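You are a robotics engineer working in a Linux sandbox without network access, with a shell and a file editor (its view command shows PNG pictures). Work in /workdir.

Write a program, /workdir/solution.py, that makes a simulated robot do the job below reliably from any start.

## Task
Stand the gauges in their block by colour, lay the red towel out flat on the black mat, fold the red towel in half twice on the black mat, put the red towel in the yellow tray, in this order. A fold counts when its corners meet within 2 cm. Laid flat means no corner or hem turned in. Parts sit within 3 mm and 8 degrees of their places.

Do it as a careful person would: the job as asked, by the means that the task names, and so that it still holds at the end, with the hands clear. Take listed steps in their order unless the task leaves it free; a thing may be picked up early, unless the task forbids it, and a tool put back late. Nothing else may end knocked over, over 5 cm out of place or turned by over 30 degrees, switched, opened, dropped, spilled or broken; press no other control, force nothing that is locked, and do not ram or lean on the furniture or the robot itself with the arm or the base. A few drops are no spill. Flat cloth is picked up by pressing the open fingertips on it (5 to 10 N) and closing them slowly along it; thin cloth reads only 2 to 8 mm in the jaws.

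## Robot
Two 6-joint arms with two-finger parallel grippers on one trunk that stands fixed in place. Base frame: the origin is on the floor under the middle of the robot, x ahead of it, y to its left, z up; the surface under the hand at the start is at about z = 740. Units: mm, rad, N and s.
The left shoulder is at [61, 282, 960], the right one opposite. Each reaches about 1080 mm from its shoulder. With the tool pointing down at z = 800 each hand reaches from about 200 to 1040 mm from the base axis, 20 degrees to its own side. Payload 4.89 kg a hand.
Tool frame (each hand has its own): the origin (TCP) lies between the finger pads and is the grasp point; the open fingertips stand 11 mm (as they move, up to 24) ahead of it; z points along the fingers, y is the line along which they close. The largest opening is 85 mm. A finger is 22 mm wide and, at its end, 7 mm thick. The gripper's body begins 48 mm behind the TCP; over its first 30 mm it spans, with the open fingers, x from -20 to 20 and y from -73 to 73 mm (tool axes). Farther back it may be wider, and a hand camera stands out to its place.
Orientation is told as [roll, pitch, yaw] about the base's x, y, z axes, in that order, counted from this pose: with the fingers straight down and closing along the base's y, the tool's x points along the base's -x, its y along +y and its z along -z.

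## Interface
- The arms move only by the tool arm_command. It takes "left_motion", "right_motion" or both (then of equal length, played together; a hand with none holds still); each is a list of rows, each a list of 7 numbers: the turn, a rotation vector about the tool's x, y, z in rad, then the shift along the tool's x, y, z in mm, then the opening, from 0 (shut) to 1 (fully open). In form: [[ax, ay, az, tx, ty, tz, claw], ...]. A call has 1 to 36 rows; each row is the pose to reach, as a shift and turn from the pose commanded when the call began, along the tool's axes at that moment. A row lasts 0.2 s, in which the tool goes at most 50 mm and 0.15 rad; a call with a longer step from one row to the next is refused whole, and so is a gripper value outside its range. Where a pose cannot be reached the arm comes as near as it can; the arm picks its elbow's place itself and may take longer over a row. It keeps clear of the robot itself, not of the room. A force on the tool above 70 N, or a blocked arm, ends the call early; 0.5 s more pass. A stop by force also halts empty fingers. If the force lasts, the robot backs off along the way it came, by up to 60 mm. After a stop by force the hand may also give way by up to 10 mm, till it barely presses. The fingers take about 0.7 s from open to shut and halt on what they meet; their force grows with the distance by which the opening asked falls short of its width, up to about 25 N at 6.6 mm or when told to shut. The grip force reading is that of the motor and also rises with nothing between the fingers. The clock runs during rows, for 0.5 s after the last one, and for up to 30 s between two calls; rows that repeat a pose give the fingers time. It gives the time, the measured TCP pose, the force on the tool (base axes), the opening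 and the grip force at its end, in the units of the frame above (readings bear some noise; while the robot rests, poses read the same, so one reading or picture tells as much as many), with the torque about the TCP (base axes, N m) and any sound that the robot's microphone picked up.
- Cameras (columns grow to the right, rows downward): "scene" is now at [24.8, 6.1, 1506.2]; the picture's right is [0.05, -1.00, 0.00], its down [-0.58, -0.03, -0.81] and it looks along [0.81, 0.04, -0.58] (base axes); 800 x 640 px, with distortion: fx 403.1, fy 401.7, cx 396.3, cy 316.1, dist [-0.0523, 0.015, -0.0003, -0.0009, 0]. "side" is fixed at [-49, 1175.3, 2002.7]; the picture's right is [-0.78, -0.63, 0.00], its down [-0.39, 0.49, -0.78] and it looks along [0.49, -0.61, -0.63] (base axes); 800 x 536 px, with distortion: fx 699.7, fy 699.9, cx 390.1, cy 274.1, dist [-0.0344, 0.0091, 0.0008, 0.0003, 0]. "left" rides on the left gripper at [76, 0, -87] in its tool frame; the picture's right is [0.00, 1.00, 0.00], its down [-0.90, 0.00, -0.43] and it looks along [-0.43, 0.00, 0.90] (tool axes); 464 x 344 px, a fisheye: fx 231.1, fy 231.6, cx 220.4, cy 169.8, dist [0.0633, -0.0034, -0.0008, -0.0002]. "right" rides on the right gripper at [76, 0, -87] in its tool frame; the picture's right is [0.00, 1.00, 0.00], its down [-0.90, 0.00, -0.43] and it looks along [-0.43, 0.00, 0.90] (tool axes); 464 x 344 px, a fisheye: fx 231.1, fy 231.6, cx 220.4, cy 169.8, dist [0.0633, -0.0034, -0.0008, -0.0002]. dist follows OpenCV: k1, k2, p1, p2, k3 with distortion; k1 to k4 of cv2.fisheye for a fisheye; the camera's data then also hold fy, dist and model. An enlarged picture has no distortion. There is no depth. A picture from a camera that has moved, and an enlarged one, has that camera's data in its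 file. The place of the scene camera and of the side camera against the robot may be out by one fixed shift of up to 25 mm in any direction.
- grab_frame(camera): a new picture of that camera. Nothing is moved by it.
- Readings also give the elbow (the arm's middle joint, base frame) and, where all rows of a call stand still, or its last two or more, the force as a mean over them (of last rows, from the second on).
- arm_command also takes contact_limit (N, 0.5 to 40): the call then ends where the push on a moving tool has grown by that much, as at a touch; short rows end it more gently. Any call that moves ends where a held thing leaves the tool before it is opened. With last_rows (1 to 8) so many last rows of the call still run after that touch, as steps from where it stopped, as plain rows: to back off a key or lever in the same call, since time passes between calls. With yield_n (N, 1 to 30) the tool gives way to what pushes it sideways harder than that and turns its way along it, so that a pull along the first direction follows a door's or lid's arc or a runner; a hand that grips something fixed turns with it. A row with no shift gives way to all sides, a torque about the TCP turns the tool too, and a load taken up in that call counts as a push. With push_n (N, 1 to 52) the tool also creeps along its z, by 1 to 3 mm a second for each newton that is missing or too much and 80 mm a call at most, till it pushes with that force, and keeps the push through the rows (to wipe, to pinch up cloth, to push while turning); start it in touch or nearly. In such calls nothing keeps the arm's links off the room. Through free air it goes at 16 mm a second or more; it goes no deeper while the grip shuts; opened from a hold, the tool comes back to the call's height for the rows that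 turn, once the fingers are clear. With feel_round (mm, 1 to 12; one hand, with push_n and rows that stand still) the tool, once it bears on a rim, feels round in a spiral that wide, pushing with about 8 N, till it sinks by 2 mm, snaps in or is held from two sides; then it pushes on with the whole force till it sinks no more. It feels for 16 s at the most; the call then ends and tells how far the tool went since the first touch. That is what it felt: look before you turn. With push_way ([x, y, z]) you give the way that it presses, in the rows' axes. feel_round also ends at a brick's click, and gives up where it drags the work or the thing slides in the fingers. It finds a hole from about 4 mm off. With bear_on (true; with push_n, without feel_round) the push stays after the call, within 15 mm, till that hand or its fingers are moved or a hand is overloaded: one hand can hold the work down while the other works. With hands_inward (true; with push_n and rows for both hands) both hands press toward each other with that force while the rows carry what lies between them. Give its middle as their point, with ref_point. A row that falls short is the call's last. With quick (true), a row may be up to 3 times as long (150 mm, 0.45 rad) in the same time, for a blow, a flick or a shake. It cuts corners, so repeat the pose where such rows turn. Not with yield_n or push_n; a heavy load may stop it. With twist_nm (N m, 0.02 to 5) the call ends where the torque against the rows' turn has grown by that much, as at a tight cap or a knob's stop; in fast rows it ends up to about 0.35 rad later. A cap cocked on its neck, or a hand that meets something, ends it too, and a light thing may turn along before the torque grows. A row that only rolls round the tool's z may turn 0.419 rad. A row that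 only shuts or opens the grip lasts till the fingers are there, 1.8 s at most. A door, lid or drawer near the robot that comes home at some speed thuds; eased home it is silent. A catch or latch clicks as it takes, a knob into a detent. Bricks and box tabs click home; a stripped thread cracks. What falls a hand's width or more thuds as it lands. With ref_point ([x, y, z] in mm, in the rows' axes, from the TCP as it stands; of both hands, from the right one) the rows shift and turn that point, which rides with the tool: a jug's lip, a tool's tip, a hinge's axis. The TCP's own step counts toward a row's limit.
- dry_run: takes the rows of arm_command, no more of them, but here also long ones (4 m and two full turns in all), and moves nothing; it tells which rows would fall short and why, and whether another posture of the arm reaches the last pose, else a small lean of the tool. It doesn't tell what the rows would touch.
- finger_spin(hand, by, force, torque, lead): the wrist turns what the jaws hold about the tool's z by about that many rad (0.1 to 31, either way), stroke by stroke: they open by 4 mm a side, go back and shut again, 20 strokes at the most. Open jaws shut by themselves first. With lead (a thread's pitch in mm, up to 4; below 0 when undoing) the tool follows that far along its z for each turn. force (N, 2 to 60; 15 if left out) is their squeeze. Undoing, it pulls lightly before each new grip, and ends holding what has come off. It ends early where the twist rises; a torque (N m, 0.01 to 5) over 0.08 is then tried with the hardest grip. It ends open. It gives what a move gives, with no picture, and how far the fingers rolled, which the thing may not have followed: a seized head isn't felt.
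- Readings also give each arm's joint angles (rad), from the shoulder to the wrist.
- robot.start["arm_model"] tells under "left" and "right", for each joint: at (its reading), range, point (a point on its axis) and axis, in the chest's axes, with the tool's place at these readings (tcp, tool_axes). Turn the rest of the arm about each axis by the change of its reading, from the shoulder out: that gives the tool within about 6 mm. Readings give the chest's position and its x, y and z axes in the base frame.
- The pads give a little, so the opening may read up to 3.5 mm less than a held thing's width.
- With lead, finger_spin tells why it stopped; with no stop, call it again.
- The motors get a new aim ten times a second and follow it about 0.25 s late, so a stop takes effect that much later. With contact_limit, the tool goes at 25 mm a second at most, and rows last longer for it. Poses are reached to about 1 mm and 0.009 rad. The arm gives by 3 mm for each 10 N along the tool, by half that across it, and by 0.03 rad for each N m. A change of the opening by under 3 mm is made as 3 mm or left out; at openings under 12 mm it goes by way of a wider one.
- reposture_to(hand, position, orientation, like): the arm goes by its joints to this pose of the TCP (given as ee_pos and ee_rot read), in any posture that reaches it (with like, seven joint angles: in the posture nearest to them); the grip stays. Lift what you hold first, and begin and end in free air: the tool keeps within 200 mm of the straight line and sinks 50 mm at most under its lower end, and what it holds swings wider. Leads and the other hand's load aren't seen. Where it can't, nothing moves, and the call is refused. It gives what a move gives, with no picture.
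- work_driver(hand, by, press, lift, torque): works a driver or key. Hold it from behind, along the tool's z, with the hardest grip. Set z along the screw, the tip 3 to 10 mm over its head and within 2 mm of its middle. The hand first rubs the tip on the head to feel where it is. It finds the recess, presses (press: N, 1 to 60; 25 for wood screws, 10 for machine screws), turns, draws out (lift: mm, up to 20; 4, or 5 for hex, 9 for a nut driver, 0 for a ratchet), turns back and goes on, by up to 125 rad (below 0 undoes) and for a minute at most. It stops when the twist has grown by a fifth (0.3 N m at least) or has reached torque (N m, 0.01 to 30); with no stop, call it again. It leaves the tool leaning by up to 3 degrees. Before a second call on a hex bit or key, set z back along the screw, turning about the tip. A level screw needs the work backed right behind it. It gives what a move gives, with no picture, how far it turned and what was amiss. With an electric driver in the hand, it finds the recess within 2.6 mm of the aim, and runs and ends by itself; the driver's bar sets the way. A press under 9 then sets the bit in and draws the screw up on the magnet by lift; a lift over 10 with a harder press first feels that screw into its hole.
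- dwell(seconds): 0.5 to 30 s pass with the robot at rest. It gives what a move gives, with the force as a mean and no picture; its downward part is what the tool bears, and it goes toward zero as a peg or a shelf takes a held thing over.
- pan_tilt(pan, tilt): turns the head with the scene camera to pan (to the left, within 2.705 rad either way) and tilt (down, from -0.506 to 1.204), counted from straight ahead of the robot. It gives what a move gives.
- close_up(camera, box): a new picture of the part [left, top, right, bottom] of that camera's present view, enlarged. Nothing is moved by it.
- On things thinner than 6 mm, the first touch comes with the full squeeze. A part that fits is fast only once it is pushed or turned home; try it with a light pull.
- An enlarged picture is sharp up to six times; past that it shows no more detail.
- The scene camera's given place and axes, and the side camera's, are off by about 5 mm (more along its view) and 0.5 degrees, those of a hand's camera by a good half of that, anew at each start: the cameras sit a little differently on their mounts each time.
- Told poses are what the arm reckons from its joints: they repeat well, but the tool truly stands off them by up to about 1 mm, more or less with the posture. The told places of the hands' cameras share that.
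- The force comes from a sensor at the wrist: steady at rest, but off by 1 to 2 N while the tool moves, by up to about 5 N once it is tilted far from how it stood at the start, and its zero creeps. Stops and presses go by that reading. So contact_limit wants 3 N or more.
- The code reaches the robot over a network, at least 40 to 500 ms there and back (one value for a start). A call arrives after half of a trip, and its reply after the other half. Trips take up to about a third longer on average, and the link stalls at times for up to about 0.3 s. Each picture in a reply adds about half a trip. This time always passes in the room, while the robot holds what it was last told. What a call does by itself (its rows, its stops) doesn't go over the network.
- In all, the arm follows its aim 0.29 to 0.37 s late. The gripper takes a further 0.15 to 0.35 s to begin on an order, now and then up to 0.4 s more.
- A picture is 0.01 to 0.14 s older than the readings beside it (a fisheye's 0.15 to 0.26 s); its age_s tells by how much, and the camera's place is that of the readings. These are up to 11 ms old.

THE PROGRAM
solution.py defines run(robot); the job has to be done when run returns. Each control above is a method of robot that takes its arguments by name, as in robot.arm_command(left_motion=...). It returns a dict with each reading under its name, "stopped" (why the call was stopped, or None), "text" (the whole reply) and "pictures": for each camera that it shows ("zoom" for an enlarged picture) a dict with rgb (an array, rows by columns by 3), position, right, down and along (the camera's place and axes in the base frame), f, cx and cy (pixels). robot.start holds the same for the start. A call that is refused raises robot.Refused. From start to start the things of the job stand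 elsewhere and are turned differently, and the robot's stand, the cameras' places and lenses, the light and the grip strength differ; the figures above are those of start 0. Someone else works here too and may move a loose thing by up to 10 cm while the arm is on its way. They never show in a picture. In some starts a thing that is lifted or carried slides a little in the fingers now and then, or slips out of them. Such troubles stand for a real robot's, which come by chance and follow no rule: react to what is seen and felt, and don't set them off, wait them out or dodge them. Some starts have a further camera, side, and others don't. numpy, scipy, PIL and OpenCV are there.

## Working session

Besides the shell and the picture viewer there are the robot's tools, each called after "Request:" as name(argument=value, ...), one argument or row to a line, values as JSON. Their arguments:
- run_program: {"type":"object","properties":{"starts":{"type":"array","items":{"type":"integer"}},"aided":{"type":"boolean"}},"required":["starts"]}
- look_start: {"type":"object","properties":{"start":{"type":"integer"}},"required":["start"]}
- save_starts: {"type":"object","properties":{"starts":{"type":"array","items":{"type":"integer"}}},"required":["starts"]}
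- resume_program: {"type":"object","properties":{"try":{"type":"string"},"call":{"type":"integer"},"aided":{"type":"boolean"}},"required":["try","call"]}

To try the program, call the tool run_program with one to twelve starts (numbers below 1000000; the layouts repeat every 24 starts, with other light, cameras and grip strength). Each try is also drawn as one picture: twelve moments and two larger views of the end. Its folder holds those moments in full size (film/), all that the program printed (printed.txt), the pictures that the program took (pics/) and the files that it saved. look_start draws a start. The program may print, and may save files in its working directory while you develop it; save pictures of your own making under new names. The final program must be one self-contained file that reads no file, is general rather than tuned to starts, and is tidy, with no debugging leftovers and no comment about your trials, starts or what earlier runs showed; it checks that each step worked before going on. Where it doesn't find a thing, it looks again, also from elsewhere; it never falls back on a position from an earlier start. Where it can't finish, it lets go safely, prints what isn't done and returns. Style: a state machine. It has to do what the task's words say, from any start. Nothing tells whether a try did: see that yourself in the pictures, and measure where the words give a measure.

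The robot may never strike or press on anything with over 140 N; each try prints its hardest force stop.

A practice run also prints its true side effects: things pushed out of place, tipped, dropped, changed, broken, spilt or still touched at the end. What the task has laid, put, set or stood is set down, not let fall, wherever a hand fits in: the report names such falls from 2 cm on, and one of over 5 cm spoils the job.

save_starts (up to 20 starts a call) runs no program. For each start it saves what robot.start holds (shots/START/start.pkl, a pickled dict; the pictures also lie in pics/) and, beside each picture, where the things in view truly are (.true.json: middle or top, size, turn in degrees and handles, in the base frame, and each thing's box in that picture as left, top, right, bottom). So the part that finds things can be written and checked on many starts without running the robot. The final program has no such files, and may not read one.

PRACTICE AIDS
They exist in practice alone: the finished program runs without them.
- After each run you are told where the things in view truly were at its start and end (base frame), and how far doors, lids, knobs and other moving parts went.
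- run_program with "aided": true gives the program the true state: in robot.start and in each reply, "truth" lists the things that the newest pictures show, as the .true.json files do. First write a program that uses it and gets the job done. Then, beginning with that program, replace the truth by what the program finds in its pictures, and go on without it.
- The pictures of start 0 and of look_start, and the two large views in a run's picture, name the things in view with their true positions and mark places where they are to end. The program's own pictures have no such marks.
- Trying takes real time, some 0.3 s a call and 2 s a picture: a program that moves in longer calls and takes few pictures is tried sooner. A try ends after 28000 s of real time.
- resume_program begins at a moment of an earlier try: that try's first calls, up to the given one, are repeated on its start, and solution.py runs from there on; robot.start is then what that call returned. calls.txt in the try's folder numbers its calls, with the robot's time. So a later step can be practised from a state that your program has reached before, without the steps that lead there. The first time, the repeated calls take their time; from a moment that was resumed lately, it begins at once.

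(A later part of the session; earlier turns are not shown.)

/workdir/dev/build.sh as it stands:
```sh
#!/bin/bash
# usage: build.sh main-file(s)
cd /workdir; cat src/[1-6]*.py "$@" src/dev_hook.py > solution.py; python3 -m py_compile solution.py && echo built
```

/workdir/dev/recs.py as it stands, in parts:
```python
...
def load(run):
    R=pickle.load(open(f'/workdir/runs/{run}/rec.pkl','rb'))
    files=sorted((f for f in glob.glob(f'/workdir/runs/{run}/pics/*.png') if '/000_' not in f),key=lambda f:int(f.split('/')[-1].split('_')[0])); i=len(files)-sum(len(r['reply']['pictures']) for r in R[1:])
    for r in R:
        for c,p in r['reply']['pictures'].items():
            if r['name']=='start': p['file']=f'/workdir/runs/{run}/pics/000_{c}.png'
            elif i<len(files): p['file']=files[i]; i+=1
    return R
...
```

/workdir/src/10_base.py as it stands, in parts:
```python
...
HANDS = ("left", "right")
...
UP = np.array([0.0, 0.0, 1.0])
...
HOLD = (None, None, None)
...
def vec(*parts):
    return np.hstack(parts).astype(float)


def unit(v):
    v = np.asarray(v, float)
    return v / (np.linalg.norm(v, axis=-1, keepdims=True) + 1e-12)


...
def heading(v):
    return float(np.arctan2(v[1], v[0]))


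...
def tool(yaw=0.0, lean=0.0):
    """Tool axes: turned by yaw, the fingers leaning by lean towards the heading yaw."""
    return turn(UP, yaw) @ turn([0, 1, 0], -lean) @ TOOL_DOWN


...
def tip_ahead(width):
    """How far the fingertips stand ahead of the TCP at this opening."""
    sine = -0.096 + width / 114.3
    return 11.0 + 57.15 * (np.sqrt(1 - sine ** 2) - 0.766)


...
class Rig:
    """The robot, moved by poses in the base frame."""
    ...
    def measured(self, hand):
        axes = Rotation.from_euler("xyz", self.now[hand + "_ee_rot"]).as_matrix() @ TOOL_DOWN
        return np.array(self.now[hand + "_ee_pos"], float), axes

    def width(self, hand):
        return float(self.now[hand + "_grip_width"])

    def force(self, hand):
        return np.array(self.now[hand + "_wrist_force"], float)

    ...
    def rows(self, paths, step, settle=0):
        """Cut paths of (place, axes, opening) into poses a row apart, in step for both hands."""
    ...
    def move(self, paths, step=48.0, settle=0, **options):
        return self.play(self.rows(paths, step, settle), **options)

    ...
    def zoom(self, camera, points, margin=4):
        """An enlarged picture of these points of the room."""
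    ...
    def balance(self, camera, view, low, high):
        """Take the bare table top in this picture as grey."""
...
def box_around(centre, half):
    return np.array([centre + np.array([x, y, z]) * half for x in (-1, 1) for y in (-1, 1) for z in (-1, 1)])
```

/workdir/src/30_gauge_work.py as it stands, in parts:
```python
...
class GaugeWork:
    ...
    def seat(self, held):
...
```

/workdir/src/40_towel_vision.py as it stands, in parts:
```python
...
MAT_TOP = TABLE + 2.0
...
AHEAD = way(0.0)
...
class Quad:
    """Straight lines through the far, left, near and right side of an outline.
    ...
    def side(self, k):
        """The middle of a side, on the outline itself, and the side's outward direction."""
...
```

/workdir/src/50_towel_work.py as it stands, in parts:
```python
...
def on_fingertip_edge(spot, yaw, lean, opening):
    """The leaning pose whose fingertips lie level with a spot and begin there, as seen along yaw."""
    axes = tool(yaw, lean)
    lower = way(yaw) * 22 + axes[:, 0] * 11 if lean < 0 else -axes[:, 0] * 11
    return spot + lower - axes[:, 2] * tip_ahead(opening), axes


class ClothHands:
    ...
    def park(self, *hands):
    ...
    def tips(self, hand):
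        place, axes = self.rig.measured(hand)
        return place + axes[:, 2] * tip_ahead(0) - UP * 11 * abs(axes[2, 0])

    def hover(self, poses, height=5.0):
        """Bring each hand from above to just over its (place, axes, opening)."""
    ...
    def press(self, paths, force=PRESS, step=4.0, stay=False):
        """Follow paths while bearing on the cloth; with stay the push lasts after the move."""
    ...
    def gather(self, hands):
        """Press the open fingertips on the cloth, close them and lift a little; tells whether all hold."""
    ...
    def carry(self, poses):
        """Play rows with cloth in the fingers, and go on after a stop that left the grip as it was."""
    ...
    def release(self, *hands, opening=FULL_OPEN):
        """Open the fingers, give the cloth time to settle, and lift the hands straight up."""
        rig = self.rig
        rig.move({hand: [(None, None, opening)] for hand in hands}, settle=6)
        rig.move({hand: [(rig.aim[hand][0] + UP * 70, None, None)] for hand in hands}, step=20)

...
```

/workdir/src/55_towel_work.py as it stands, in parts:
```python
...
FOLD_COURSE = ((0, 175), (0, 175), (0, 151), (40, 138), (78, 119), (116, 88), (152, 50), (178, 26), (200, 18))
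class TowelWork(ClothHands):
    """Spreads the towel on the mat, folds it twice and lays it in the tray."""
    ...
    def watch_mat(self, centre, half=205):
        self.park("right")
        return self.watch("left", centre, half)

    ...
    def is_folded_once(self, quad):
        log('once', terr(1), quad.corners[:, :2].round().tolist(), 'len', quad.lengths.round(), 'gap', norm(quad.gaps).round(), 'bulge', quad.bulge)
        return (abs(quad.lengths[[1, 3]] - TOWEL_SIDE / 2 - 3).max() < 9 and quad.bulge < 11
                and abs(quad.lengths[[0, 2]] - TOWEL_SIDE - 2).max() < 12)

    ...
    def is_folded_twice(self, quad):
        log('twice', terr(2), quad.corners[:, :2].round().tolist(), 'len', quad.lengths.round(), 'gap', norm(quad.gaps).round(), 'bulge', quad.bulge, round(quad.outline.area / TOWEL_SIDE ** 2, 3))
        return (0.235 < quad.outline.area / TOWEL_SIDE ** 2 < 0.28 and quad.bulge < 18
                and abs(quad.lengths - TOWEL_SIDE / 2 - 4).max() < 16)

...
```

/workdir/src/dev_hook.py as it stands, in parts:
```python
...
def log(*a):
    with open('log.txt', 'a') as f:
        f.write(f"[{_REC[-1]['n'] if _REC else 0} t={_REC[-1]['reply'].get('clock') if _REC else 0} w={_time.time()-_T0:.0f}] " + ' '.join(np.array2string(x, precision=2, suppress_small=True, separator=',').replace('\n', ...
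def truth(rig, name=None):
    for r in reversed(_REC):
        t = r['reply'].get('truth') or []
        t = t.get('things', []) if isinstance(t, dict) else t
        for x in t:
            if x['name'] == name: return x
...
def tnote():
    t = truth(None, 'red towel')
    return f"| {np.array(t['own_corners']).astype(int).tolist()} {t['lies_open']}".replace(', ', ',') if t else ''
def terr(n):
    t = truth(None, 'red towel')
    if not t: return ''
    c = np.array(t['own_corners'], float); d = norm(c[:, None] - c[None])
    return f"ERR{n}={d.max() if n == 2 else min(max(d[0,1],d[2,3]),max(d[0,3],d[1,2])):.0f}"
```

```bash
cd /workdir; cat src/old/xlib.py | head -60; ls runs | tail -15; ls runs/031_start39; grep -E "block|mat |once|twice|fold plan|pinched" runs/031_start39/log.txt | cut -c1-260 | head -30; sed -n 70,96p runs/031_start39/calls.txt; cat dev/strip.py
```

```text
def begin(robot):
    st=dict(robot.start); st['pictures']={c:robot.grab_frame(camera=c)['pictures'][c] for c in ('left','right')}
    robot.call=None; robot.pan_tilt(pan=0.0,tilt=0.66); st['pictures']['scene']=robot.grab_frame(camera='scene')['pictures']['scene']
    robot.start=st; rig=Rig(robot); w=TowelWork(rig); w.mat=np.array(truth(rig,'black mat')['top'],float)
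    return rig,w
def own(): return np.array(truth(None,'red towel')['own_corners'],float)
def tipshot(rig,h):
    p,a=rig.measured(h); return rig.zoom(h,box_around(p+a[:,2]*22,np.array([34,34,20])))
def pinch_both(w,grips,opening,force=7,rows=8):
    rig=w.rig; poses={}
    for h,(spot,line) in grips.items():
        bearing=heading(spot-(60,420*SIDE[h],0)); pref=-SIDE[h]*np.pi/2 if abs(line[0])>0.7 else bearing
        w.yaw[h]=pref+wrap(heading(line)+np.pi/2-pref,np.pi)
        poses[h]=fingertips_at(h,spot,w.yaw[h],opening,level=True)
    rig.move({h:[(vec(rig.aim[h][0][:2],max(rig.aim[h][0][2],860)),None,None),(vec(p[:2],860),a,opening),HOLD,(p+UP*3,a,None)] for h,(p,a) in poses.items()},settle=2)
    closing=[(None,None,opening*s) for s in vec(1,1,1,1,1,1,1,np.linspace(1,0,rows+1)[1:],0,0,0)]
    r=rig.move({h:closing for h in grips},push_n=force)
    log('closed',[(rig.width(h),rig.force(h),w.tips(h)) for h in grips],r['stopped'])
    for h in grips: rig.aim[h]=(rig.measured(h)[0],poses[h][1])
    rig.move({h:[(rig.aim[h][0]+UP*15,None,None)] for h in grips},step=10,settle=1)
    log('pinched',[rig.width(h) for h in grips],tnote())
def snap(w,z=760,half=(200,220,30)): w.rig.zoom('scene',box_around(vec(w.mat[0]-30,w.mat[1],z),np.array(half)))
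def frame():
    C=own(); C[:,2]=MAT_TOP; o=np.argsort(C[:,0]); near=sorted(C[o[:2]],key=lambda c:-c[1]); far=sorted(C[o[2:]],key=lambda c:-c[1]); return near,far

def rub(w,strokes,force=5,opening=0.,step=6):
    rig=w.rig; paths={}; ups={}
    for h,(a,b) in strokes.items():
        w.yaw[h]=heading(a-(60,420*SIDE[h],0))
        far=max((a,b),key=lambda p:norm(p[:2]-(60,420*SIDE[h])))
        p,ax=fingertips_at(h,far,w.yaw[h],opening,True); paths[h]=(p+a-far,p+b-far,ax)
    rig.move({h:[(vec(rig.aim[h][0][:2],max(rig.aim[h][0][2],860)),None,None),(vec(a[:2],860),ax,opening),HOLD,(a+UP*4,None,None)] for h,(a,b,ax) in paths.items()},settle=2)
    r=rig.move({h:[HOLD]*6+[(b+UP*4,None,None)] for h,(a,b,ax) in paths.items()},step=step,settle=2,push_n=force)
    log('rubbed',[(rig.force(h),w.tips(h).round()) for h in strokes],r['stopped'],tnote())
    for h in strokes: rig.aim[h]=(rig.measured(h)[0],paths[h][2])
    rig.move({h:[(rig.aim[h][0]+UP*15,None,None),(rig.aim[h][0]+UP*110,None,None)] for h in strokes},step=30,settle=1)
    log('lifted',tnote())
def scoop(w,h,edge,out,op=42.,tilt=0.11,pref=None,shots=False,gap=5,force=7):
    rig=w.rig; pref=-SIDE[h]*np.pi/2 if pref is None else pref
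    yaw=pref+wrap(heading(out)+np.pi/2-pref,np.pi); w.yaw[h]=yaw
    ax=turn(np.cross(UP,out),tilt)@tool(yaw); side=np.sign(ax[:,1]@out)
    outer=vec((edge+out*gap)[:2],MAT_TOP); p=outer-ax[:,2]*tip_ahead(op)-ax[:,1]*side*op/2
    rig.travel(h,p+UP*3,ax,op,height=860,settle=2); p=rig.aim[h][0]
    rig.move({h:[HOLD]*8},push_n=force,bear_on=True); rig.aim[h]=(rig.measured(h)[0],ax); p=rig.aim[h][0]; log('pressed',p[2]+ax[2,2]*tip_ahead(op),rig.force(h),np.array(rig.now[h+'_moment']))
    r=rig.move({h:[(p-out*(op/2)*(1-s),None,op*s) for s in vec(np.linspace(1,0.6,7)[1:],.6)]},push_n=force,bear_on=True); rig.aim[h]=(rig.measured(h)[0],ax); p=rig.aim[h][0]
    if shots: tipshot(rig,h)
    r=rig.move({h:[(p-out*(op/2)*(.6-s),None,op*s) for s in vec(np.linspace(.6,0,9)[1:],0,0,0)]},push_n=force); rig.aim[h]=(rig.measured(h)[0],ax)
    rig.go(h,rig.aim[h][0]+UP*12,step=10,settle=2); log('scooped',rig.width(h),r['stopped'],tnote())
    if shots: tipshot(rig,h)
def shift_all(w,hands,course,step=25,settle=2):
    rig=w.rig; base={h:rig.aim[h][0].copy() for h in hands}
    r=rig.move({h:[(base[h]+vec(*d),None,None) for d in course] for h in hands},step,settle)
    log('moved',[(norm(rig.measured(h)[0]-base[h]-course[-1]).round(),rig.width(h)) for h in hands],r['stopped'],tnote())
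def tipose(spot,yaw,lean):
    ax=tool(yaw,lean); return spot-ax[:,2]*24,ax
def fold1(w):
    rig=w.rig; y=w.mat[1]
    near,far=frame(); mids=[(n+f)/2 for n,f in zip(near,far)]; hem=unit(mids[0]-mids[1]); body=np.cross(hem,UP)
    pinch_both(w,{h:(m-hem*SIDE[h]*22,body) for h,m in zip(HANDS,mids)},56)
    span=norm(w.tips('left')-w.tips('right'))-1; c0=(w.tips('left')+w.tips('right'))/2; a0=heading(hem); s=1 if y>=0 else -1
030_start40
030_start42
030_start46
031_start29
031_start30
031_start31
031_start33
031_start34
031_start36
031_start39
031_start41
031_start43
031_start44
031_start45
031_start47
calls.txt
film
film.png
log.txt
pics
printed.txt
rec.pkl
solution.py
[15 t=None w=45] block [920.  ,369.9 ,768.52] -1.90 seat [ 1.95,-1.38, 3.04, 0.2 , 0.24, 0.21] 0.12
[19 t=None w=60] mat [836., 34.,742.] [852., 30.,742.] {'name': 'black mat', 'top': [850.0, 30.0, 742.0], 'size': [440.0, 440.0], 'yaw': -90.0}
[27 t=48.9 w=110] pinched [('right', array([ 703., -237.,  752.]), 2.4)] | [[728,-344,741],[739,-409,754],[744,-400,757],[686,-221,741]] 0.24
[35 t=82.8 w=295] pinched [('left', array([784.,  46., 755.]), 2.4)] | [[778,-95,758],[749,99,743],[701,-35,743],[771,-300,755]] 0.42
[44 t=115.9 w=477] pinched [('left', array([730.,  30., 755.]), 2.4)] | [[779,47,743],[895,187,743],[710,33,743],[952,-159,758]] 0.52
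[66 t=None w=699] STATE fold_once
[69 t=199.6 w=788] pinched [('left', array([826., 172., 755.]), 2.4), ('right', array([ 843., -111.,  753.]), 2.4)] | [[987,-125,747],[966,202,743],[680,185,743],[698,-139,743]] 0.9
[76 t=None w=865] once ERR1=4 [[840.0, 196.0], [672.0, 199.0], [672.0, -133.0], [839.0, -132.0]] len [329.,168.,332.,166.] gap [3.,5.,4.,1.] bulge 3.57
[76 t=None w=865] fold plan left 125 0 11.90
[83 t=249.4 w=1015] pinched [('left', array([824.,  33., 756.]), 7.3), ('right', array([692.,  32., 751.]), 5.3)] | [[660,-95,743],[674,174,747],[678,172,747],[666,-93,745]] 0.44
[93 t=None w=1094] twice ERR2=45 [[833.0, 109.0], [669.0, 101.0], [677.0, -78.0], [848.0, -60.0]] len [169.,165.,179.,172.] gap [ 3., 2.,10., 0.] bulge 6.86 0.27
[98 t=None w=1107] twice ERR2=45 [[833.0, 109.0], [668.0, 101.0], [676.0, -78.0], [846.0, -59.0]] len [169.,165.,179.,171.] gap [ 3., 2.,10., 0.] bulge 8.26 0.27
[120 t=348.1 w=1374] pinched [('right', array([1006., -303.,  757.]), 7.3)] | [[942,-402,748],[941,-395,756],[945,-383,751],[953,-409,745]] 0.24
[131 t=390.9 w=1535] pinched [('right', array([ 774., -110.,  754.]), 2.4)] | [[775,-234,741],[799,-217,741],[797,-228,741],[753,-168,743]] 0.23
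[142 t=438.5 w=1721] pinched [('right', array([743.,  15., 754.]), 2.4)] | [[751,-36,760],[738,32,743],[764,-193,743],[769,-221,741]] 0.39
[150 t=468.1 w=1846] pinched [('left', array([803.,  26., 755.]), 2.4)] | [[753,-75,743],[771,-289,753],[726,-29,745],[754,108,743]] 0.48
[159 t=499.9 w=1959] pinched [('left', array([699.,  21., 755.]), 2.4)] | [[679,20,745],[948,-143,756],[802,80,743],[874,192,743]] 0.57
[187 t=None w=2141] STATE fold_once
[190 t=598.1 w=2178] pinched [('left', array([831., 175., 755.]), 2.4), ('right', array([ 816., -108.,  753.]), 2.4)] | [[689,202,747],[669,-122,743],[960,-138,743],[978,186,743]] 0.91
[197 t=None w=2237] once ERR1=7 [[842.0, 196.0], [670.0, 194.0], [676.0, -136.0], [845.0, -137.0]] len [333.,172.,330.,170.] gap [2.,8.,3.,2.] bulge 5.77
[197 t=None w=2237] fold plan left 125 0 11.90
[204 t=647.0 w=2327] pinched [('left', array([829.,  30., 755.]), 2.0), ('right', array([692.,  28., 751.]), 3.5)] | [[687,170,748],[685,-113,745],[683,-118,743],[683,174,750]] 0.46
[214 t=None w=2425] twice ERR2=26 [[853.0, 110.0], [678.0, 102.0], [684.0, -71.0], [845.0, -63.0]] len [174.,175.,173.,161.] gap [9.,3.,6.,5.] bulge 7.47 0.27
[219 t=None w=2440] twice ERR2=26 [[852.0, 110.0], [678.0, 101.0], [683.0, -72.0], [844.0, -63.0]] len [173.,175.,173.,161.] gap [9.,3.,6.,5.] bulge 7.17 0.27
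70 202.0 s arm_command
71 208.0 s arm_command
72 211.3 s arm_command
73 212.9 s arm_command
74 216.7 s arm_command
75 220.6 s arm_command
76 220.7 s close_up
77 224.5 s arm_command
78 229.5 s arm_command
79 233.1 s arm_command
80 235.4 s arm_command
81 242.0 s arm_command
82 248.0 s arm_command
83 249.4 s arm_command
84 249.5 s close_up
85 249.7 s close_up
86 252.6 s arm_command
87 252.7 s close_up
88 257.9 s arm_command
89 261.1 s arm_command
90 262.6 s arm_command
91 268.2 s arm_command
92 272.1 s arm_command
93 272.3 s close_up
94 276.1 s arm_command
95 276.3 s grab_frame
96 276.7 s grab_frame
"""strip.py out cols size run[:first[:last]] ... : zoom pictures labelled with the call number"""
import sys,cv2,numpy as np; sys.path.insert(0,'/workdir/dev'); import recs
out,cols,size=sys.argv[1],int(sys.argv[2]),int(sys.argv[3]); tiles=[]
for a in sys.argv[4:]:
    p=a.split(':'); R=recs.load(p[0]); lo=int(p[1]) if len(p)>1 and p[1] else 1; hi=int(p[2]) if len(p)>2 else 10**6; row=[]
    for r in R[lo:hi+1]:
        z=r['reply']['pictures'].get('zoom')
        if z and 'file' in z:
            im=cv2.imread(z['file']); h,w=im.shape[:2]; im=im[:,(w-h)//2:(w+h)//2]
            if r['args']['camera']!='scene': im=im[::-1,::-1]
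            im=cv2.resize(im,(size,size),interpolation=cv2.INTER_AREA)
            cv2.putText(im,f"{p[0].split('start')[1]}:{r['n']}{r['args']['camera'][0]}",(2,14),0,0.5,(0,0,0),3); cv2.putText(im,f"{p[0].split('start')[1]}:{r['n']}{r['args']['camera'][0]}",(2,14),0,0.5,(0,255,255),1); row.append(im)
    tiles+=row
tiles+=[np.zeros_like(tiles[0])]*(-len(tiles)%cols)
cv2.imwrite(out,np.vstack([np.hstack(tiles[i:i+cols]) for i in range(0,len(tiles),cols)]))
```

```bash
cd /workdir; python3 - <<'E'
import pickle
r=pickle.load(open('runs/031_start39/rec.pkl','rb'))
for x in r[76:78]:
    t=x['reply'].get('truth')
    t=t.get('things',t) if isinstance(t,dict) else t
    for y in t or []:
        if 'towel' in y['name']: print(x['n'],y)
print(r[76]['reply']['text'][:1500])
E
grep -n "seat" src/30_gauge_work.py | head; python3 -c "import mujoco" 2>&1 | tail -1
```

```text
76 {'name': 'red towel', 'centre': [752.0, 32.0, 744.0], 'corners': [[676.0, -134.0, 743.0], [839.0, -130.0, 747.0], [839.0, 193.0, 743.0], [678.0, 195.0, 748.0]], 'top_z': 749.0, 'own_corners': [[676.0, -134.0, 743.0], [678.0, 195.0, 748.0], [677.0, 193.0, 749.0], [675.0, -130.0, 744.0]], 'lies_open': 0.53}
76 {'name': 'towel tray', 'top': [1032.0, -359.0, 744.0], 'size': [234.0, 234.0], 'yaw': -93.0}
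77 {'name': 'red towel', 'centre': [752.0, 32.0, 744.0], 'corners': [[676.0, -134.0, 743.0], [839.0, -130.0, 747.0], [839.0, 193.0, 743.0], [678.0, 195.0, 748.0]], 'top_z': 749.0, 'own_corners': [[676.0, -134.0, 743.0], [678.0, 195.0, 748.0], [677.0, 193.0, 749.0], [675.0, -130.0, 744.0]], 'lies_open': 0.53}
77 {'name': 'towel tray', 'top': [1032.0, -359.0, 744.0], 'size': [234.0, 234.0], 'yaw': -93.0}
1.28 times; it has an f, cx and cy of its own
39:    def seated(self, colour):
84:        rig.seat[self.hand], spread = calibrate(views + close, block)
85:        log('block', block.top, block.yaw * 1000, 'seat', rig.seat[self.hand] * [1, 1, 1, 57, 57, 57], spread)
88:        """Find the stand and the gauges that are not seated; what is missing is looked for from other places."""
89:        self.gauges = {c: gauge for c, gauge in self.gauges.items() if self.seated(c)}
109:            if self.gauges[colour].score < 0.35 or not self.seated(colour):
234:            return "seat", grasp, room
246:        waiting = sorted((g for c, g in self.gauges.items() if not self.seated(c) and self.attempts[c] < 10),
277:        if kind != "seat":
289:        place = grasp.place + (gauge.centre - before.centre) * [1, 1, kind != "seat" and gauge.tilt < 1.2]
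```

```bash
cd /workdir; cat > src/zlib.py <<'E'

# ---- experiments by resume
SEATS={}
def begin(robot):
    st=dict(robot.start); st['pictures']={c:robot.grab_frame(camera=c)['pictures'][c] for c in ('left','right','scene')}
    st.update({k:v for k,v in robot.dwell(seconds=0.5).items() if k!='pictures'})
    robot.start=st; rig=Rig(robot); w=TowelWork(rig); w.mat=np.array(truth(rig,'black mat')['top'],float)
    rig.opening={h:0.0 if rig.width(h)<12 else min(85,rig.width(h)) for h in HANDS}
    rig.balance('scene',rig.views['scene'],(620,-500),(1050,550))
    for h in HANDS: rig.balance(h,rig.views[h],(600,-700),(1050,700))
    return rig,w
def own(): return np.array(truth(None,'red towel')['own_corners'],float)
def tipshot(rig,h,half=34):
    p,a=rig.measured(h); return rig.zoom(h,box_around(p+a[:,2]*22,np.array([half,half,20])))
def snap(w,centre,half=(130,180,60)): w.rig.zoom('scene',box_around(centre,np.array(half)))
SEAT39=vec(1.95,-1.38,3.04,np.array([.2,.24,.21])/57)
E
cat > src/z1.py <<'E'
def run(robot):
    rig,w=begin(robot); rig.seat['left']=SEAT39
    quad=Quad(w.watch_mat(vec(752,32),160)); w.is_folded_once(quad)
    crease, hem = quad.side(0)[0], quad.side(2)[0]
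    inward = unit(crease - hem); w.crease = np.cross(inward, UP)
    far,near='left','right'; lead=125
    place = crease - inward * 7 + UP * (3 + tip_ahead(50))
    w.hover({far:(place,tool(heading(-inward)),50.)},3.)
    w.gather([far]); foot=rig.aim[far][0]+UP*(MAT_TOP-w.tips(far)[2])
    spot=vec((hem+inward*2)[:2],MAT_TOP+5)
    p,a=on_fingertip_edge(spot,heading(inward),0.6,64.)
    rig.move({near:[(vec(p[:2],900)-a[:,2]*60,a,64.),(p-a[:,2]*70,a,None)]},settle=1)
    for up in (50,80,110):
        rig.move({far:[(foot+UP*up-inward*(up/110)**2*15,None,None)]},step=15,settle=2); log('lift',up,rig.width(far),tnote())
        rig.zoom(near,box_around(hem+inward*50,np.array([80,120,40])))
    snap(w,vec(quad.centre[:2],780))
    rig.move({near:[(p,a,None)]},step=15,settle=2); tipshot(rig,near,45)
    rig.move({near:[(None,None,64*s) for s in vec(np.linspace(1,0,9)[1:],0,0,0)]}); log('clamped',rig.width(near),w.tips(near),tnote()); tipshot(rig,near,45)
    feet={far:foot,near:rig.aim[near][0]-UP*(w.tips(near)[2]-MAT_TOP)-UP*8}
    w.carry(rig.rows({near:[(feet[near]+UP*110,None,None),(feet[near]+UP*180,None,None)],far:[(foot+UP*120,None,None),(foot+UP*180,None,None)]},25,2))
    log('hanging', tnote(), [rig.force(h) for h in HANDS]); snap(w,vec(quad.centre[:2],860),(100,100,130))
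    w.carry(rig.rows({hand: [(feet[hand] + w.crease * (along - lead) + UP * max(up,24), None, None) for along, up in FOLD_COURSE] for hand in HANDS}, 25, 2))
    log('laid', terr(2), tnote())
    w.release(*HANDS); w.park(*HANDS)
    w.is_folded_twice(Quad(w.watch_mat(quad.centre + w.crease * (135 - lead), 140)))
E
dev/build.sh src/zlib.py src/z1.py
```

```text
built
```

Request:
resume_program(
  try="031_start39",
  call=76,
  aided=true,
)

```text
start 39: the program ran to its end; ended at 257 s after 22 calls; force stops 0; side effects: shop towel is still touched; picture: runs/032_start39/film.png
truly, at the start (base frame, mm): red pin gauge middle [695.0, 390.0, 750.0], turned -10.0 degrees; orange pin gauge middle [794.0, 289.0, 774.0], turned 66.0 degrees; yellow pin gauge middle [656.0, 305.0, 770.0], turned 142.0 degrees; green pin gauge middle [845.0, 394.0, 770.0], turned -7.0 degrees; blue pin gauge middle [666.0, 487.0, 770.0], turned -97.0 degrees; black pin gauge middle [807.0, 370.0, 774.0], turned -90.0 degrees; red towel middle [736.0, -324.0, 759.0], its own corners [[728.0, -344.0, 741.0], [739.0, -409.0, 754.0], [745.0, -402.0, 757.0], [690.0, -201.0, 741.0]], 25% lying open; black mat top [850.0, 30.0, 742.0], turned -90.0 degrees; towel tray top [1032.0, -359.0, 744.0], turned -93.0 degrees; grey drip stand middle [780.0, 370.0, 752.0], turned -90.0 degrees
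truly, at the end (base frame, mm): red pin gauge middle [695.0, 390.0, 750.0], turned -10.0 degrees; orange pin gauge middle [794.0, 289.0, 774.0], turned 66.0 degrees; yellow pin gauge middle [656.0, 305.0, 770.0], turned 142.0 degrees; green pin gauge middle [845.0, 394.0, 770.0], turned -7.0 degrees; blue pin gauge middle [666.0, 487.0, 770.0], turned -97.0 degrees; black pin gauge middle [807.0, 370.0, 774.0], turned -90.0 degrees; red towel middle [813.0, 31.0, 826.0], its own corners [[798.0, -51.0, 743.0], [753.0, 101.0, 747.0], [761.0, 84.0, 746.0], [794.0, -33.0, 745.0]], 16% lying open; black mat top [850.0, 30.0, 742.0], turned -90.0 degrees; towel tray top [1032.0, -359.0, 744.0], turned -93.0 degrees; grey drip stand middle [780.0, 370.0, 752.0], turned -90.0 degrees
cent call last):
  File "solution.py", line 2029, in run
    _run(_Spy(robot))
    ~~~~^^^^^^^^^^^^^
  File "solution.py", line 1993, in run
    w.carry(rig.rows({near:[(feet[near]+UP*110,None,None),(feet[near]+UP*180,None,None)],far:[(foot+UP*120,None,None),(foot+UP*180,None,None)]},25,2))
    ~~~~~~~^^^^^^^^^^^^^^^^^^^^^^^^^^^^^^^^^^^^^^^^^^^^^^^^^^^^^^^^^^^^^^^^^^^^^^^^^^^^^^^^^^^^^^^^^^^^^^^^^^^^^^^^^^^^^^^^^^^^^^^^^^^^^^^^^^^^^^^^^^^
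  File "solution.py", line 1420, in carry
    raise Retry("the towel has slipped from the fingers")
<run_path>.Retry: the towel has slipped from the fingers
```

```bash
cd /workdir; cut -c1-220 runs/032_start39/log.txt | head -14; python3 dev/strip.py dev/v.png 4 380 032_start39
```

```text
[6 t=None w=553] outline left 0.51 True | [[676,-134,743],[678,195,748],[677,193,749],[675,-130,744]] 0.53
[6 t=None w=553] once ERR1=4 [[840.0, 195.0], [673.0, 199.0], [672.0, -133.0], [839.0, -133.0]] len [328.,168.,332.,166.] gap [3.,5.,4.,1.] bulge 3.96
[9 t=237.5 w=586] pinched [('left', array([830.,  31., 756.]), 2.0)] | [[686,-132,743],[684,194,750],[687,184,745],[688,-120,745]] 0.49
[11 t=243.7 w=609] lift 50 2.00 | [[692,-129,743],[689,190,750],[692,179,745],[694,-115,745]] 0.46
[13 t=245.6 w=616] lift 80 2.00 | [[704,-122,743],[700,182,750],[702,171,745],[705,-108,745]] 0.41
[15 t=247.6 w=623] lift 110 2.00 | [[722,-113,743],[713,167,750],[715,156,745],[720,-98,745]] 0.34
[20 t=253.7 w=644] clamped 0.00 [685.29, 33.26,741.99] | [[722,-113,743],[713,167,750],[715,156,745],[720,-98,745]] 0.34
[22 t=256.7 w=655] Traceback (most recent call last):
  File "solution.py", line 2029, in run
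    _run(_Spy(robot))
    ~~~~^^^^^^^^^^^^^
  File "solution.py", line 1993, in run
    w.carry(rig.rows({near:[(feet[near]+UP*110,None,None),(feet[near]+UP*180,None,None)],far:[(foot+UP*120,None,None),(foot+UP*180,None,None)]},25,2))
    ~~~~~~~^^^^^^^^^^^^^^^^^^^^^^^^^^^^^^^^^^^^^^^^^^^^^^^^^^^^^^^^^^^^^^^^^^^^^^^^^^^^^^^^^^^^^^^^^^^^^^^^^^^^^^^^^^^^^^^^^^^^^^^^^^^^^^^^^^^^^^^^^^^
```

View /workdir/dev/v.png

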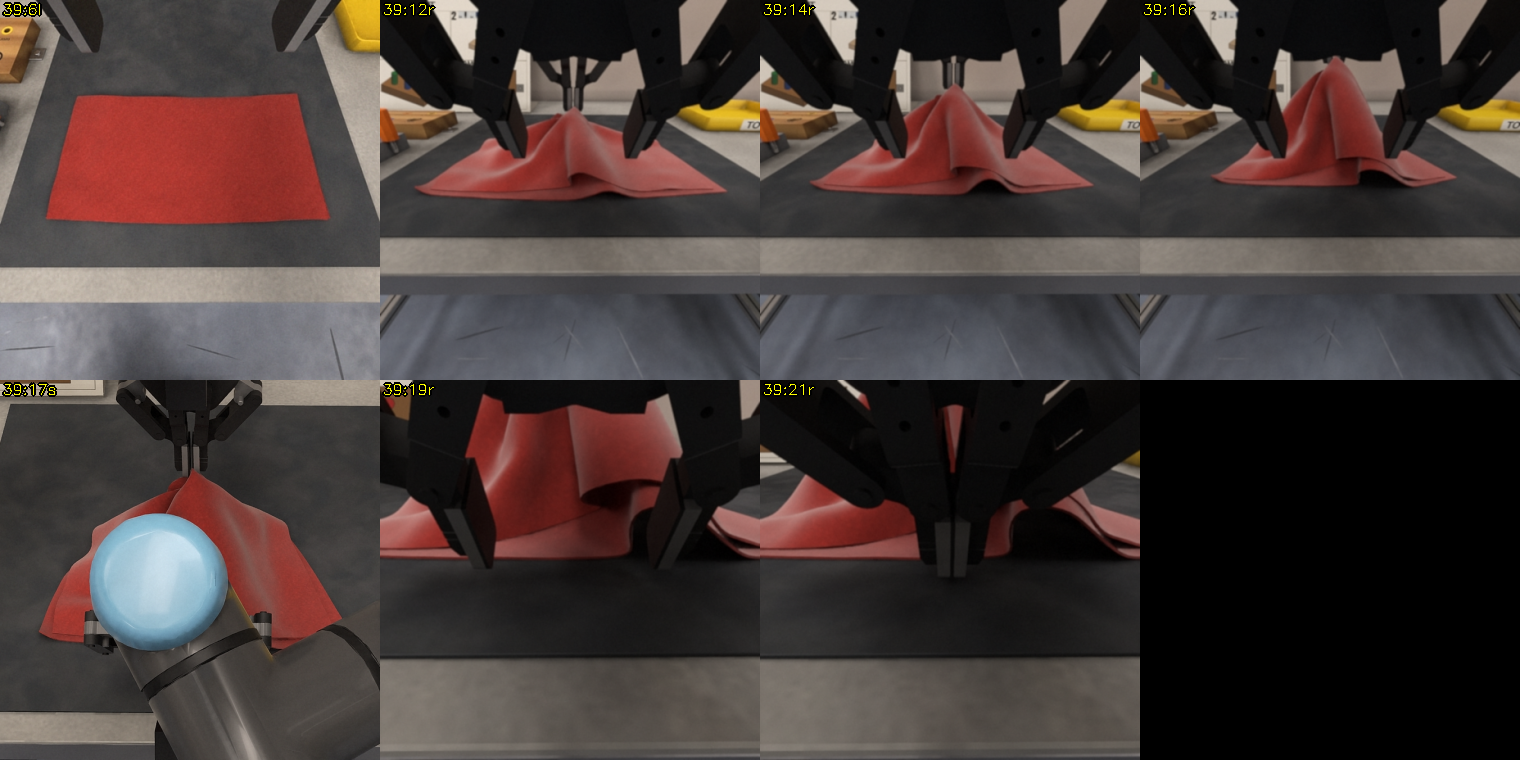

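```bash
cd /workdir
cat >> src/zlib.py <<'E'
def wide(rig,h,down=90,half=(60,120,110)):
    p,a=rig.measured(h); return rig.zoom(h,box_around(p+a[:,2]*22-UP*down+AHEAD*30,np.array(half)))
def both_layers(w,hand,hem,inward,inside=6.,clear=6.,opening=48.):
    yaw=heading(inward); spot=vec((hem-inward*clear)[:2],MAT_TOP+6)
    place,axes=on_fingertip_edge(spot,yaw,-0.25,opening)
    w.hover({hand:(place,axes,opening)},0.0)
    w.press({hand:[HOLD]*7+[(place+inward*(inside+clear),None,None),HOLD]},6.0,stay=True)
    spot=spot+w.rig.aim[hand][0]-place; tipshot(w.rig,hand,45)
    w.press({hand:[(*on_fingertip_edge(spot,yaw,lean,opening),None) for lean in (-0.125,0,0.125,0.25,0.375,0.5)]+[HOLD]*2},6.0,48.0,stay=True)
    log('rocked',spot,hem,tnote()); tipshot(w.rig,hand,45)
def lay2(w,quad,lead,course=FOLD_COURSE,stages=((0,3),(3,4),(4,5),(5,7),(7,99))):
    rig=w.rig; feet={h:rig.aim[h][0]+UP*(MAT_TOP-w.tips(h)[2]) for h in HANDS}
    w.carry(rig.rows({h:[(feet[h]+UP*up,None,None) for up in (100,180)] for h in HANDS},25,2))
    log('hanging',tnote()); wide(rig,'right')
    for a,b in stages:
        w.carry(rig.rows({h:[(feet[h]+w.crease*(along-lead)+UP*up,None,None) for along,up in course[a:b]] for h in HANDS},25,1))
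        log('lay',course[a:b][-1],terr(2),tnote())
        p=rig.measured('right')[0]; rig.zoom('right',box_around(vec(p[0]+30,p[1]+50,(MAT_TOP+p[2])/2),np.array([40,110,(p[2]-MAT_TOP)/2])))
    w.release(*HANDS); w.park(*HANDS)
    q=Quad(w.watch_mat(quad.centre+w.crease*(course[-1][0]-65-lead),140)); w.is_folded_twice(q); log(tnote()); return q
E
cat > src/z2.py <<'E'
def run(robot):
    rig,w=begin(robot); rig.seat['left']=SEAT39
    quad=Quad(w.watch_mat(vec(752,32),160)); w.is_folded_once(quad)
    crease, hem = quad.side(0)[0], quad.side(2)[0]
    inward = unit(crease - hem); w.crease = np.cross(inward, UP)
    w.park('left'); both_layers(w,'right',hem,inward,6,6,48.)
    place = crease - inward * 13 + UP * (3 + tip_ahead(48))
    w.hover({'left':(place,tool(heading(-inward)),48.)},3.)
    w.gather(HANDS); tipshot(rig,'right',45); tipshot(rig,'left',45)
    lay2(w,quad,125)
E
dev/build.sh src/zlib.py src/z2.py
```

```text
built
```

Request:
resume_program(
  try="031_start39",
  call=76,
  aided=true,
)

```text
start 39: the program ran to its end; ended at 290 s after 34 calls; force stops 0; side effects: none; picture: runs/033_start39/film.png
truly, at the start (base frame, mm): red pin gauge middle [695.0, 390.0, 750.0], turned -10.0 degrees; orange pin gauge middle [794.0, 289.0, 774.0], turned 66.0 degrees; yellow pin gauge middle [656.0, 305.0, 770.0], turned 142.0 degrees; green pin gauge middle [845.0, 394.0, 770.0], turned -7.0 degrees; blue pin gauge middle [666.0, 487.0, 770.0], turned -97.0 degrees; black pin gauge middle [807.0, 370.0, 774.0], turned -90.0 degrees; red towel middle [736.0, -324.0, 759.0], its own corners [[728.0, -344.0, 741.0], [739.0, -409.0, 754.0], [745.0, -402.0, 757.0], [690.0, -201.0, 741.0]], 25% lying open; black mat top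 [850.0, 30.0, 742.0], turned -90.0 degrees; towel tray top [1032.0, -359.0, 744.0], turned -93.0 degrees; grey drip stand middle [780.0, 370.0, 752.0], turned -90.0 degrees
truly, at the end (base frame, mm): red pin gauge middle [695.0, 390.0, 750.0], turned -10.0 degrees; orange pin gauge middle [794.0, 289.0, 774.0], turned 66.0 degrees; yellow pin gauge middle [656.0, 305.0, 770.0], turned 142.0 degrees; green pin gauge middle [845.0, 394.0, 770.0], turned -7.0 degrees; blue pin gauge middle [666.0, 487.0, 770.0], turned -97.0 degrees; black pin gauge middle [807.0, 370.0, 774.0], turned -90.0 degrees; red towel middle [752.0, 24.0, 746.0], its own corners [[673.0, 105.0, 743.0], [675.0, 107.0, 751.0], [675.0, 94.0, 748.0], [672.0, 86.0, 743.0]], 27% lying open; black mat top [850.0, 30.0, 742.0], turned -90.0 degrees; towel tray top [1032.0, -359.0, 744.0], turned -93.0 degrees; grey drip stand middle [780.0, 370.0, 752.0], turned -90.0 degrees
```

```bash
cd /workdir; cut -c1-200 runs/033_start39/log.txt | head -20; python3 dev/strip.py dev/v.png 4 380 033_start39
```

```text
[6 t=None w=9] outline left 0.51 True | [[676,-134,743],[678,195,748],[677,193,749],[675,-130,744]] 0.53
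[6 t=None w=9] once ERR1=4 [[840.0, 195.0], [672.0, 199.0], [672.0, -133.0], [839.0, -133.0]] len [329.,168.,332.,166.] gap [2.,6.,3.,1.] bulge 3.68
[11 t=238.6 w=46] rocked [674.49, 32.76,742.75] [671.  , 32.77,743.  ] | [[676,-134,743],[678,195,747],[677,192,748],[675,-127,744]] 0.53
[15 t=261.8 w=154] pinched [('left', array([824.,  31., 756.]), 2.4), ('right', array([686.,  33., 751.]), 2.4)] | [[673,-115,743],[679,181,749],[678,170,746],[676,-106,745]] 0.46
[18 t=265.0 w=174] hanging | [[675,35,767],[678,38,765],[684,41,784],[677,27,784]] 0.09
[20 t=267.8 w=191] lay (0, 151) ERR2=23 | [[677,153,743],[680,155,743],[684,167,755],[676,145,755]] 0.09
[22 t=269.4 w=201] lay (40, 138) ERR2=36 | [[677,153,743],[680,153,743],[682,162,750],[677,126,747]] 0.12
[24 t=271.1 w=210] lay (78, 119) ERR2=34 | [[673,140,743],[672,150,748],[673,138,747],[674,116,743]] 0.14
[26 t=273.2 w=220] lay (152, 50) ERR2=29 | [[674,138,744],[675,144,751],[675,131,748],[675,116,743]] 0.22
[28 t=275.0 w=229] lay (200, 18) ERR2=24 | [[673,105,743],[675,107,751],[675,93,748],[672,85,743]] 0.24
[34 t=None w=255] outline left 0.27 True | [[673,105,743],[675,107,751],[675,94,748],[672,86,743]] 0.27
[34 t=None w=255] twice ERR2=23 [[837.0, 106.0], [673.0, 110.0], [670.0, -72.0], [836.0, -62.0]] len [169.,164.,182.,165.] gap [ 3., 3.,13., 3.] bulge 10.14 0.27
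[34 t=None w=255] | [[673,105,743],[675,107,751],[675,94,748],[672,86,743]] 0.27
```

View /workdir/dev/v.png

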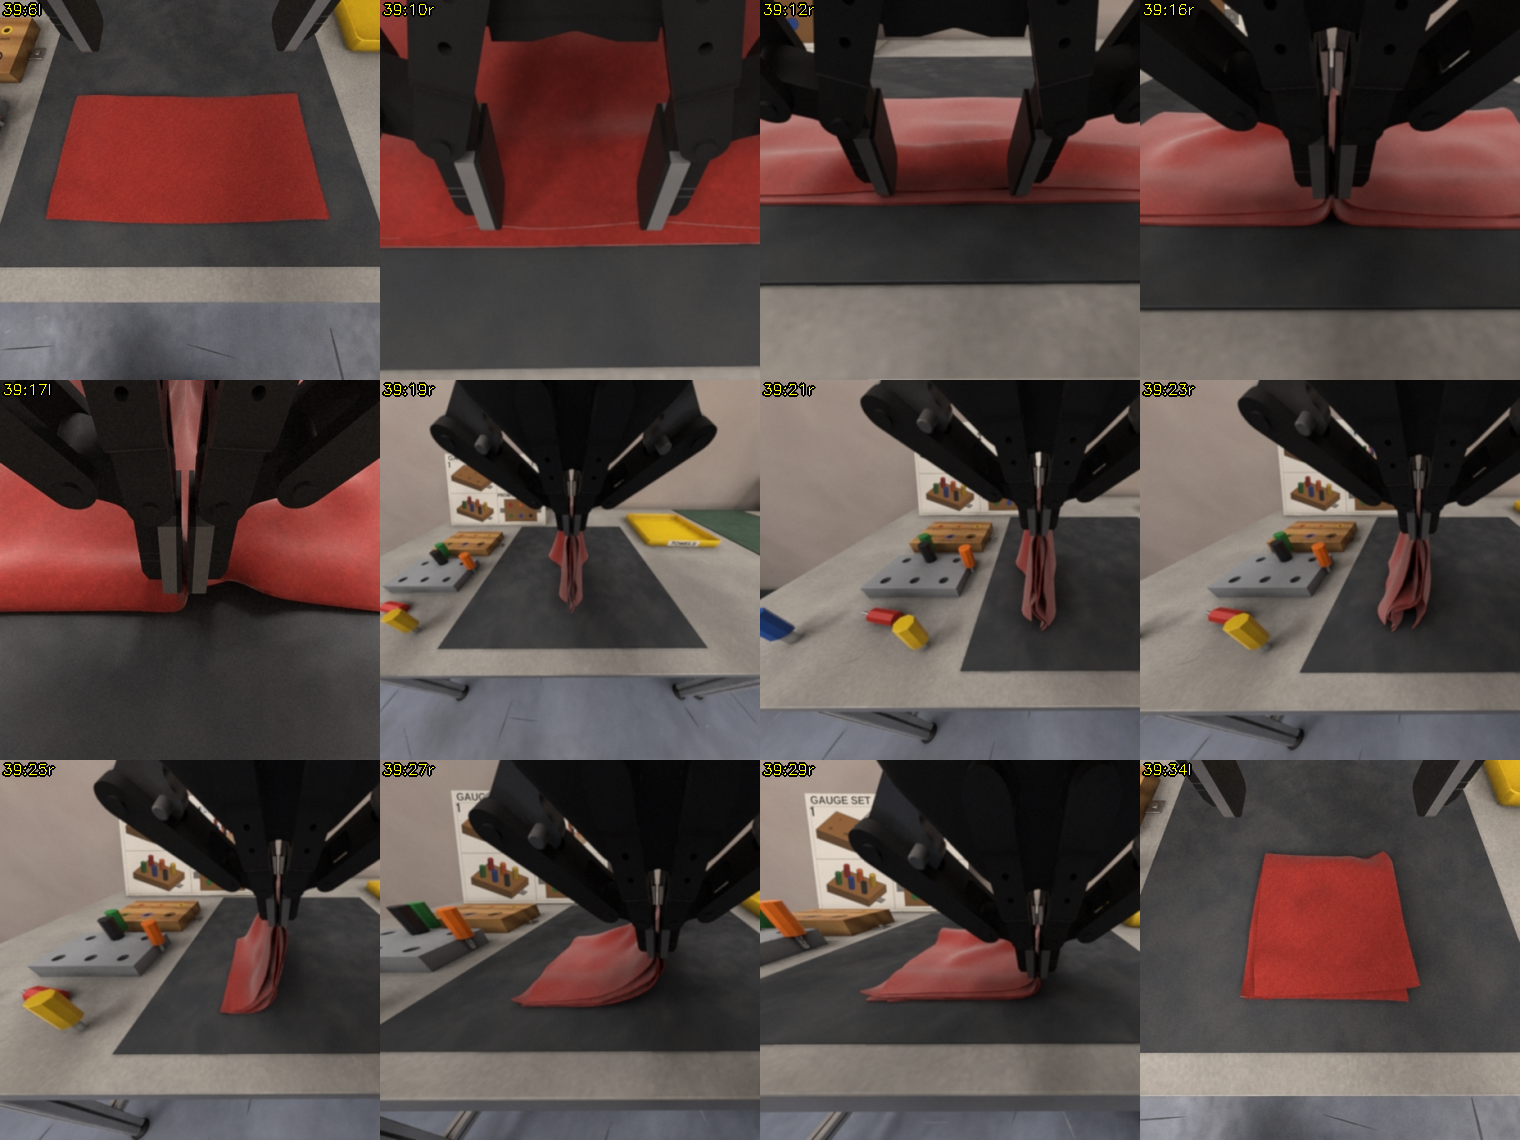

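```bash
cd /workdir; for s in 29 34 36 39 41 43 44 45 47; do grep -A5 "fold plan" runs/031_start$s/log.txt | grep -E "pinched|hanging|laid" | sed -e 's/array//g' -e 's/ t=[0-9.]* w=[0-9]*//' -e 's/  */ /g' | cut -c1-190 | sed "s/^/$s /"; done
```

```text
34 [149] pinched [('left', ([828., 34., 756.]), 2.0), ('right', ([693., 34., 754.]), 3.5)] | [[660,-95,743],[671,174,743],[676,173,745],[665,-88,745]] 0.44
34 [152] hanging | [[668,28,780],[671,28,777],[688,41,781],[690,22,786]] 0.09 [([ 0. , -0.2, 0.2]), ([ 0.7, -1.7, -0.8])]
34 [154] laid | [[673,91,744],[671,100,744],[681,98,746],[680,78,743]] 0.25
36 [94] pinched [('left', ([828., -19., 754.]), 2.3), ('right', ([697., -16., 753.]), 2.3)] | [[683,114,745],[673,-137,747],[668,-143,748],[678,115,743]] 0.42
36 [97] hanging | [[689,-3,789],[686,-31,796],[685,-42,784],[675,-9,788]] 0.09 [([-0.4, 0.3, -0.7]), ([-0.7, -1.3, -1.5])]
36 [99] laid | [[684,71,747],[685,47,743],[686,69,743],[672,67,743]] 0.24
36 [221] pinched [('left', ([834., -19., 754.]), 2.0), ('right', ([697., -15., 754.]), 2.6)] | [[664,-143,745],[678,115,749],[678,117,750],[675,-128,763]] 0.43
36 [224] hanging | [[667,-37,786],[679,6,793],[679,7,792],[677,-53,804]] 0.11 [([-0.7, 0.2, 0.4]), ([-0.7, -1.7, -1.3])]
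36 [226] laid | [[672,68,743],[672,68,751],[675,74,750],[694,38,743]] 0.24
39 [83] pinched [('left', ([824., 33., 756.]), 7.3), ('right', ([692., 32., 751.]), 5.3)] | [[660,-95,743],[674,174,747],[678,172,747],[666,-93,745]] 0.44
39 [86] hanging | [[667,35,786],[665,39,783],[676,53,796],[679,13,796]] 0.1 [([ 0. , 0. , -0.5]), ([0.9, 0.4, 0.1])]
39 [88] laid | [[674,90,743],[670,97,750],[676,88,746],[680,55,743]] 0.25
39 [204] pinched [('left', ([829., 30., 755.]), 2.0), ('right', ([692., 28., 751.]), 3.5)] | [[687,170,748],[685,-113,745],[683,-118,743],[683,174,750]] 0.46
39 [207] hanging | [[689,40,786],[690,16,789],[694,14,778],[689,32,779]] 0.1 [([-0.2, 0.3, -0.3]), ([0.6, 0.1, 0. ])]
39 [209] laid | [[681,94,749],[686,73,743],[696,97,743],[678,97,749]] 0.25
41 [111] pinched [('left', ([829., 30., 755.]), 2.0), ('right', ([695., 32., 753.]), 1.6)] | [[666,-99,746],[673,162,743],[675,158,745],[668,-83,745]] 0.43
41 [114] hanging | [[700,13,750],[679,32,786],[684,41,804],[731,-2,772]] 0.11 [([-0.3, -0.1, -0.3]), ([-1.5, 0.3, -1.5])]
41 [116] laid | [[704,119,743],[674,85,743],[671,73,744],[729,93,743]] 0.26
44 [83] pinched [('left', ([832., 27., 757.]), 2.1), ('right', ([696., 28., 753.]), 0.0)] | [[673,-111,743],[682,173,743],[685,170,745],[675,-105,745]] 0.45
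44 [150] pinched [('left', ([831., 31., 755.]), 7.6), ('right', ([693., 30., 753.]), 2.3)] | [[677,-114,743],[683,175,743],[681,169,743],[680,-104,745]] 0.45
44 [153] hanging | [[674,19,773],[687,29,778],[684,42,789],[695,-4,799]] 0.1 [([-0.7, 0.2, -1. ]), ([ 1.5, 0.9, -1.7])]
44 [155] laid | [[673,90,743],[679,100,743],[677,94,744],[714,18,745]] 0.25
45 [115] pinched [('left', ([829., -20., 755.]), 2.0), ('right', ([693., -25., 755.]), 3.6)] | [[678,-164,752],[671,102,744],[672,113,743],[676,-163,743]] 0.44
45 [118] hanging | [[677,-78,804],[692,-12,800],[684,-1,776],[672,-39,800]] 0.13 [([-0.6, 0. , 0.7]), ([ 0.4, 0.3, -0.4])]
45 [120] laid | [[683,24,743],[679,61,745],[674,76,743],[668,30,754]] 0.25
47 [213] pinched [('left', ([826., 30., 755.]), 7.9), ('right', ([688., 30., 754.]), 3.3)] | [[690,-132,743],[675,155,752],[675,157,754],[687,-110,753]] 0.45
47 [216] hanging | [[692,44,760],[673,46,797],[676,44,793],[685,19,785]] 0.08 [([ 0.4, 0.3, -0.9]), ([ 0.7, -0.7, 0.4])]
47 [218] laid | [[688,109,749],[669,74,754],[667,81,756],[682,81,743]] 0.25
```

```bash
cd /workdir
ls runs/033_start39/film | head -20; python3 - <<'E'
import cv2,numpy as np,glob
a=cv2.imread('start0/pics/000_side.png'); b=cv2.imread('start0/pics/000_scene.png')
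fs=sorted(glob.glob('runs/033_start39/film/*')); print(fs[-3:])
c=cv2.imread(fs[6])
f=lambda im:cv2.resize(im,(int(im.shape[1]*520/im.shape[0]),520))
cv2.imwrite('dev/v.png',np.hstack([f(a),f(b)]))
E
```

```text
00_221s.png
01_221s.png
02_221s.png
03_236s.png
04_236s.png
05_260s.png
06_260s.png
07_275s.png
08_275s.png
09_290s.png
10_290s.png
11_290s.png
['runs/033_start39/film/09_290s.png', 'runs/033_start39/film/10_290s.png', 'runs/033_start39/film/11_290s.png']
```

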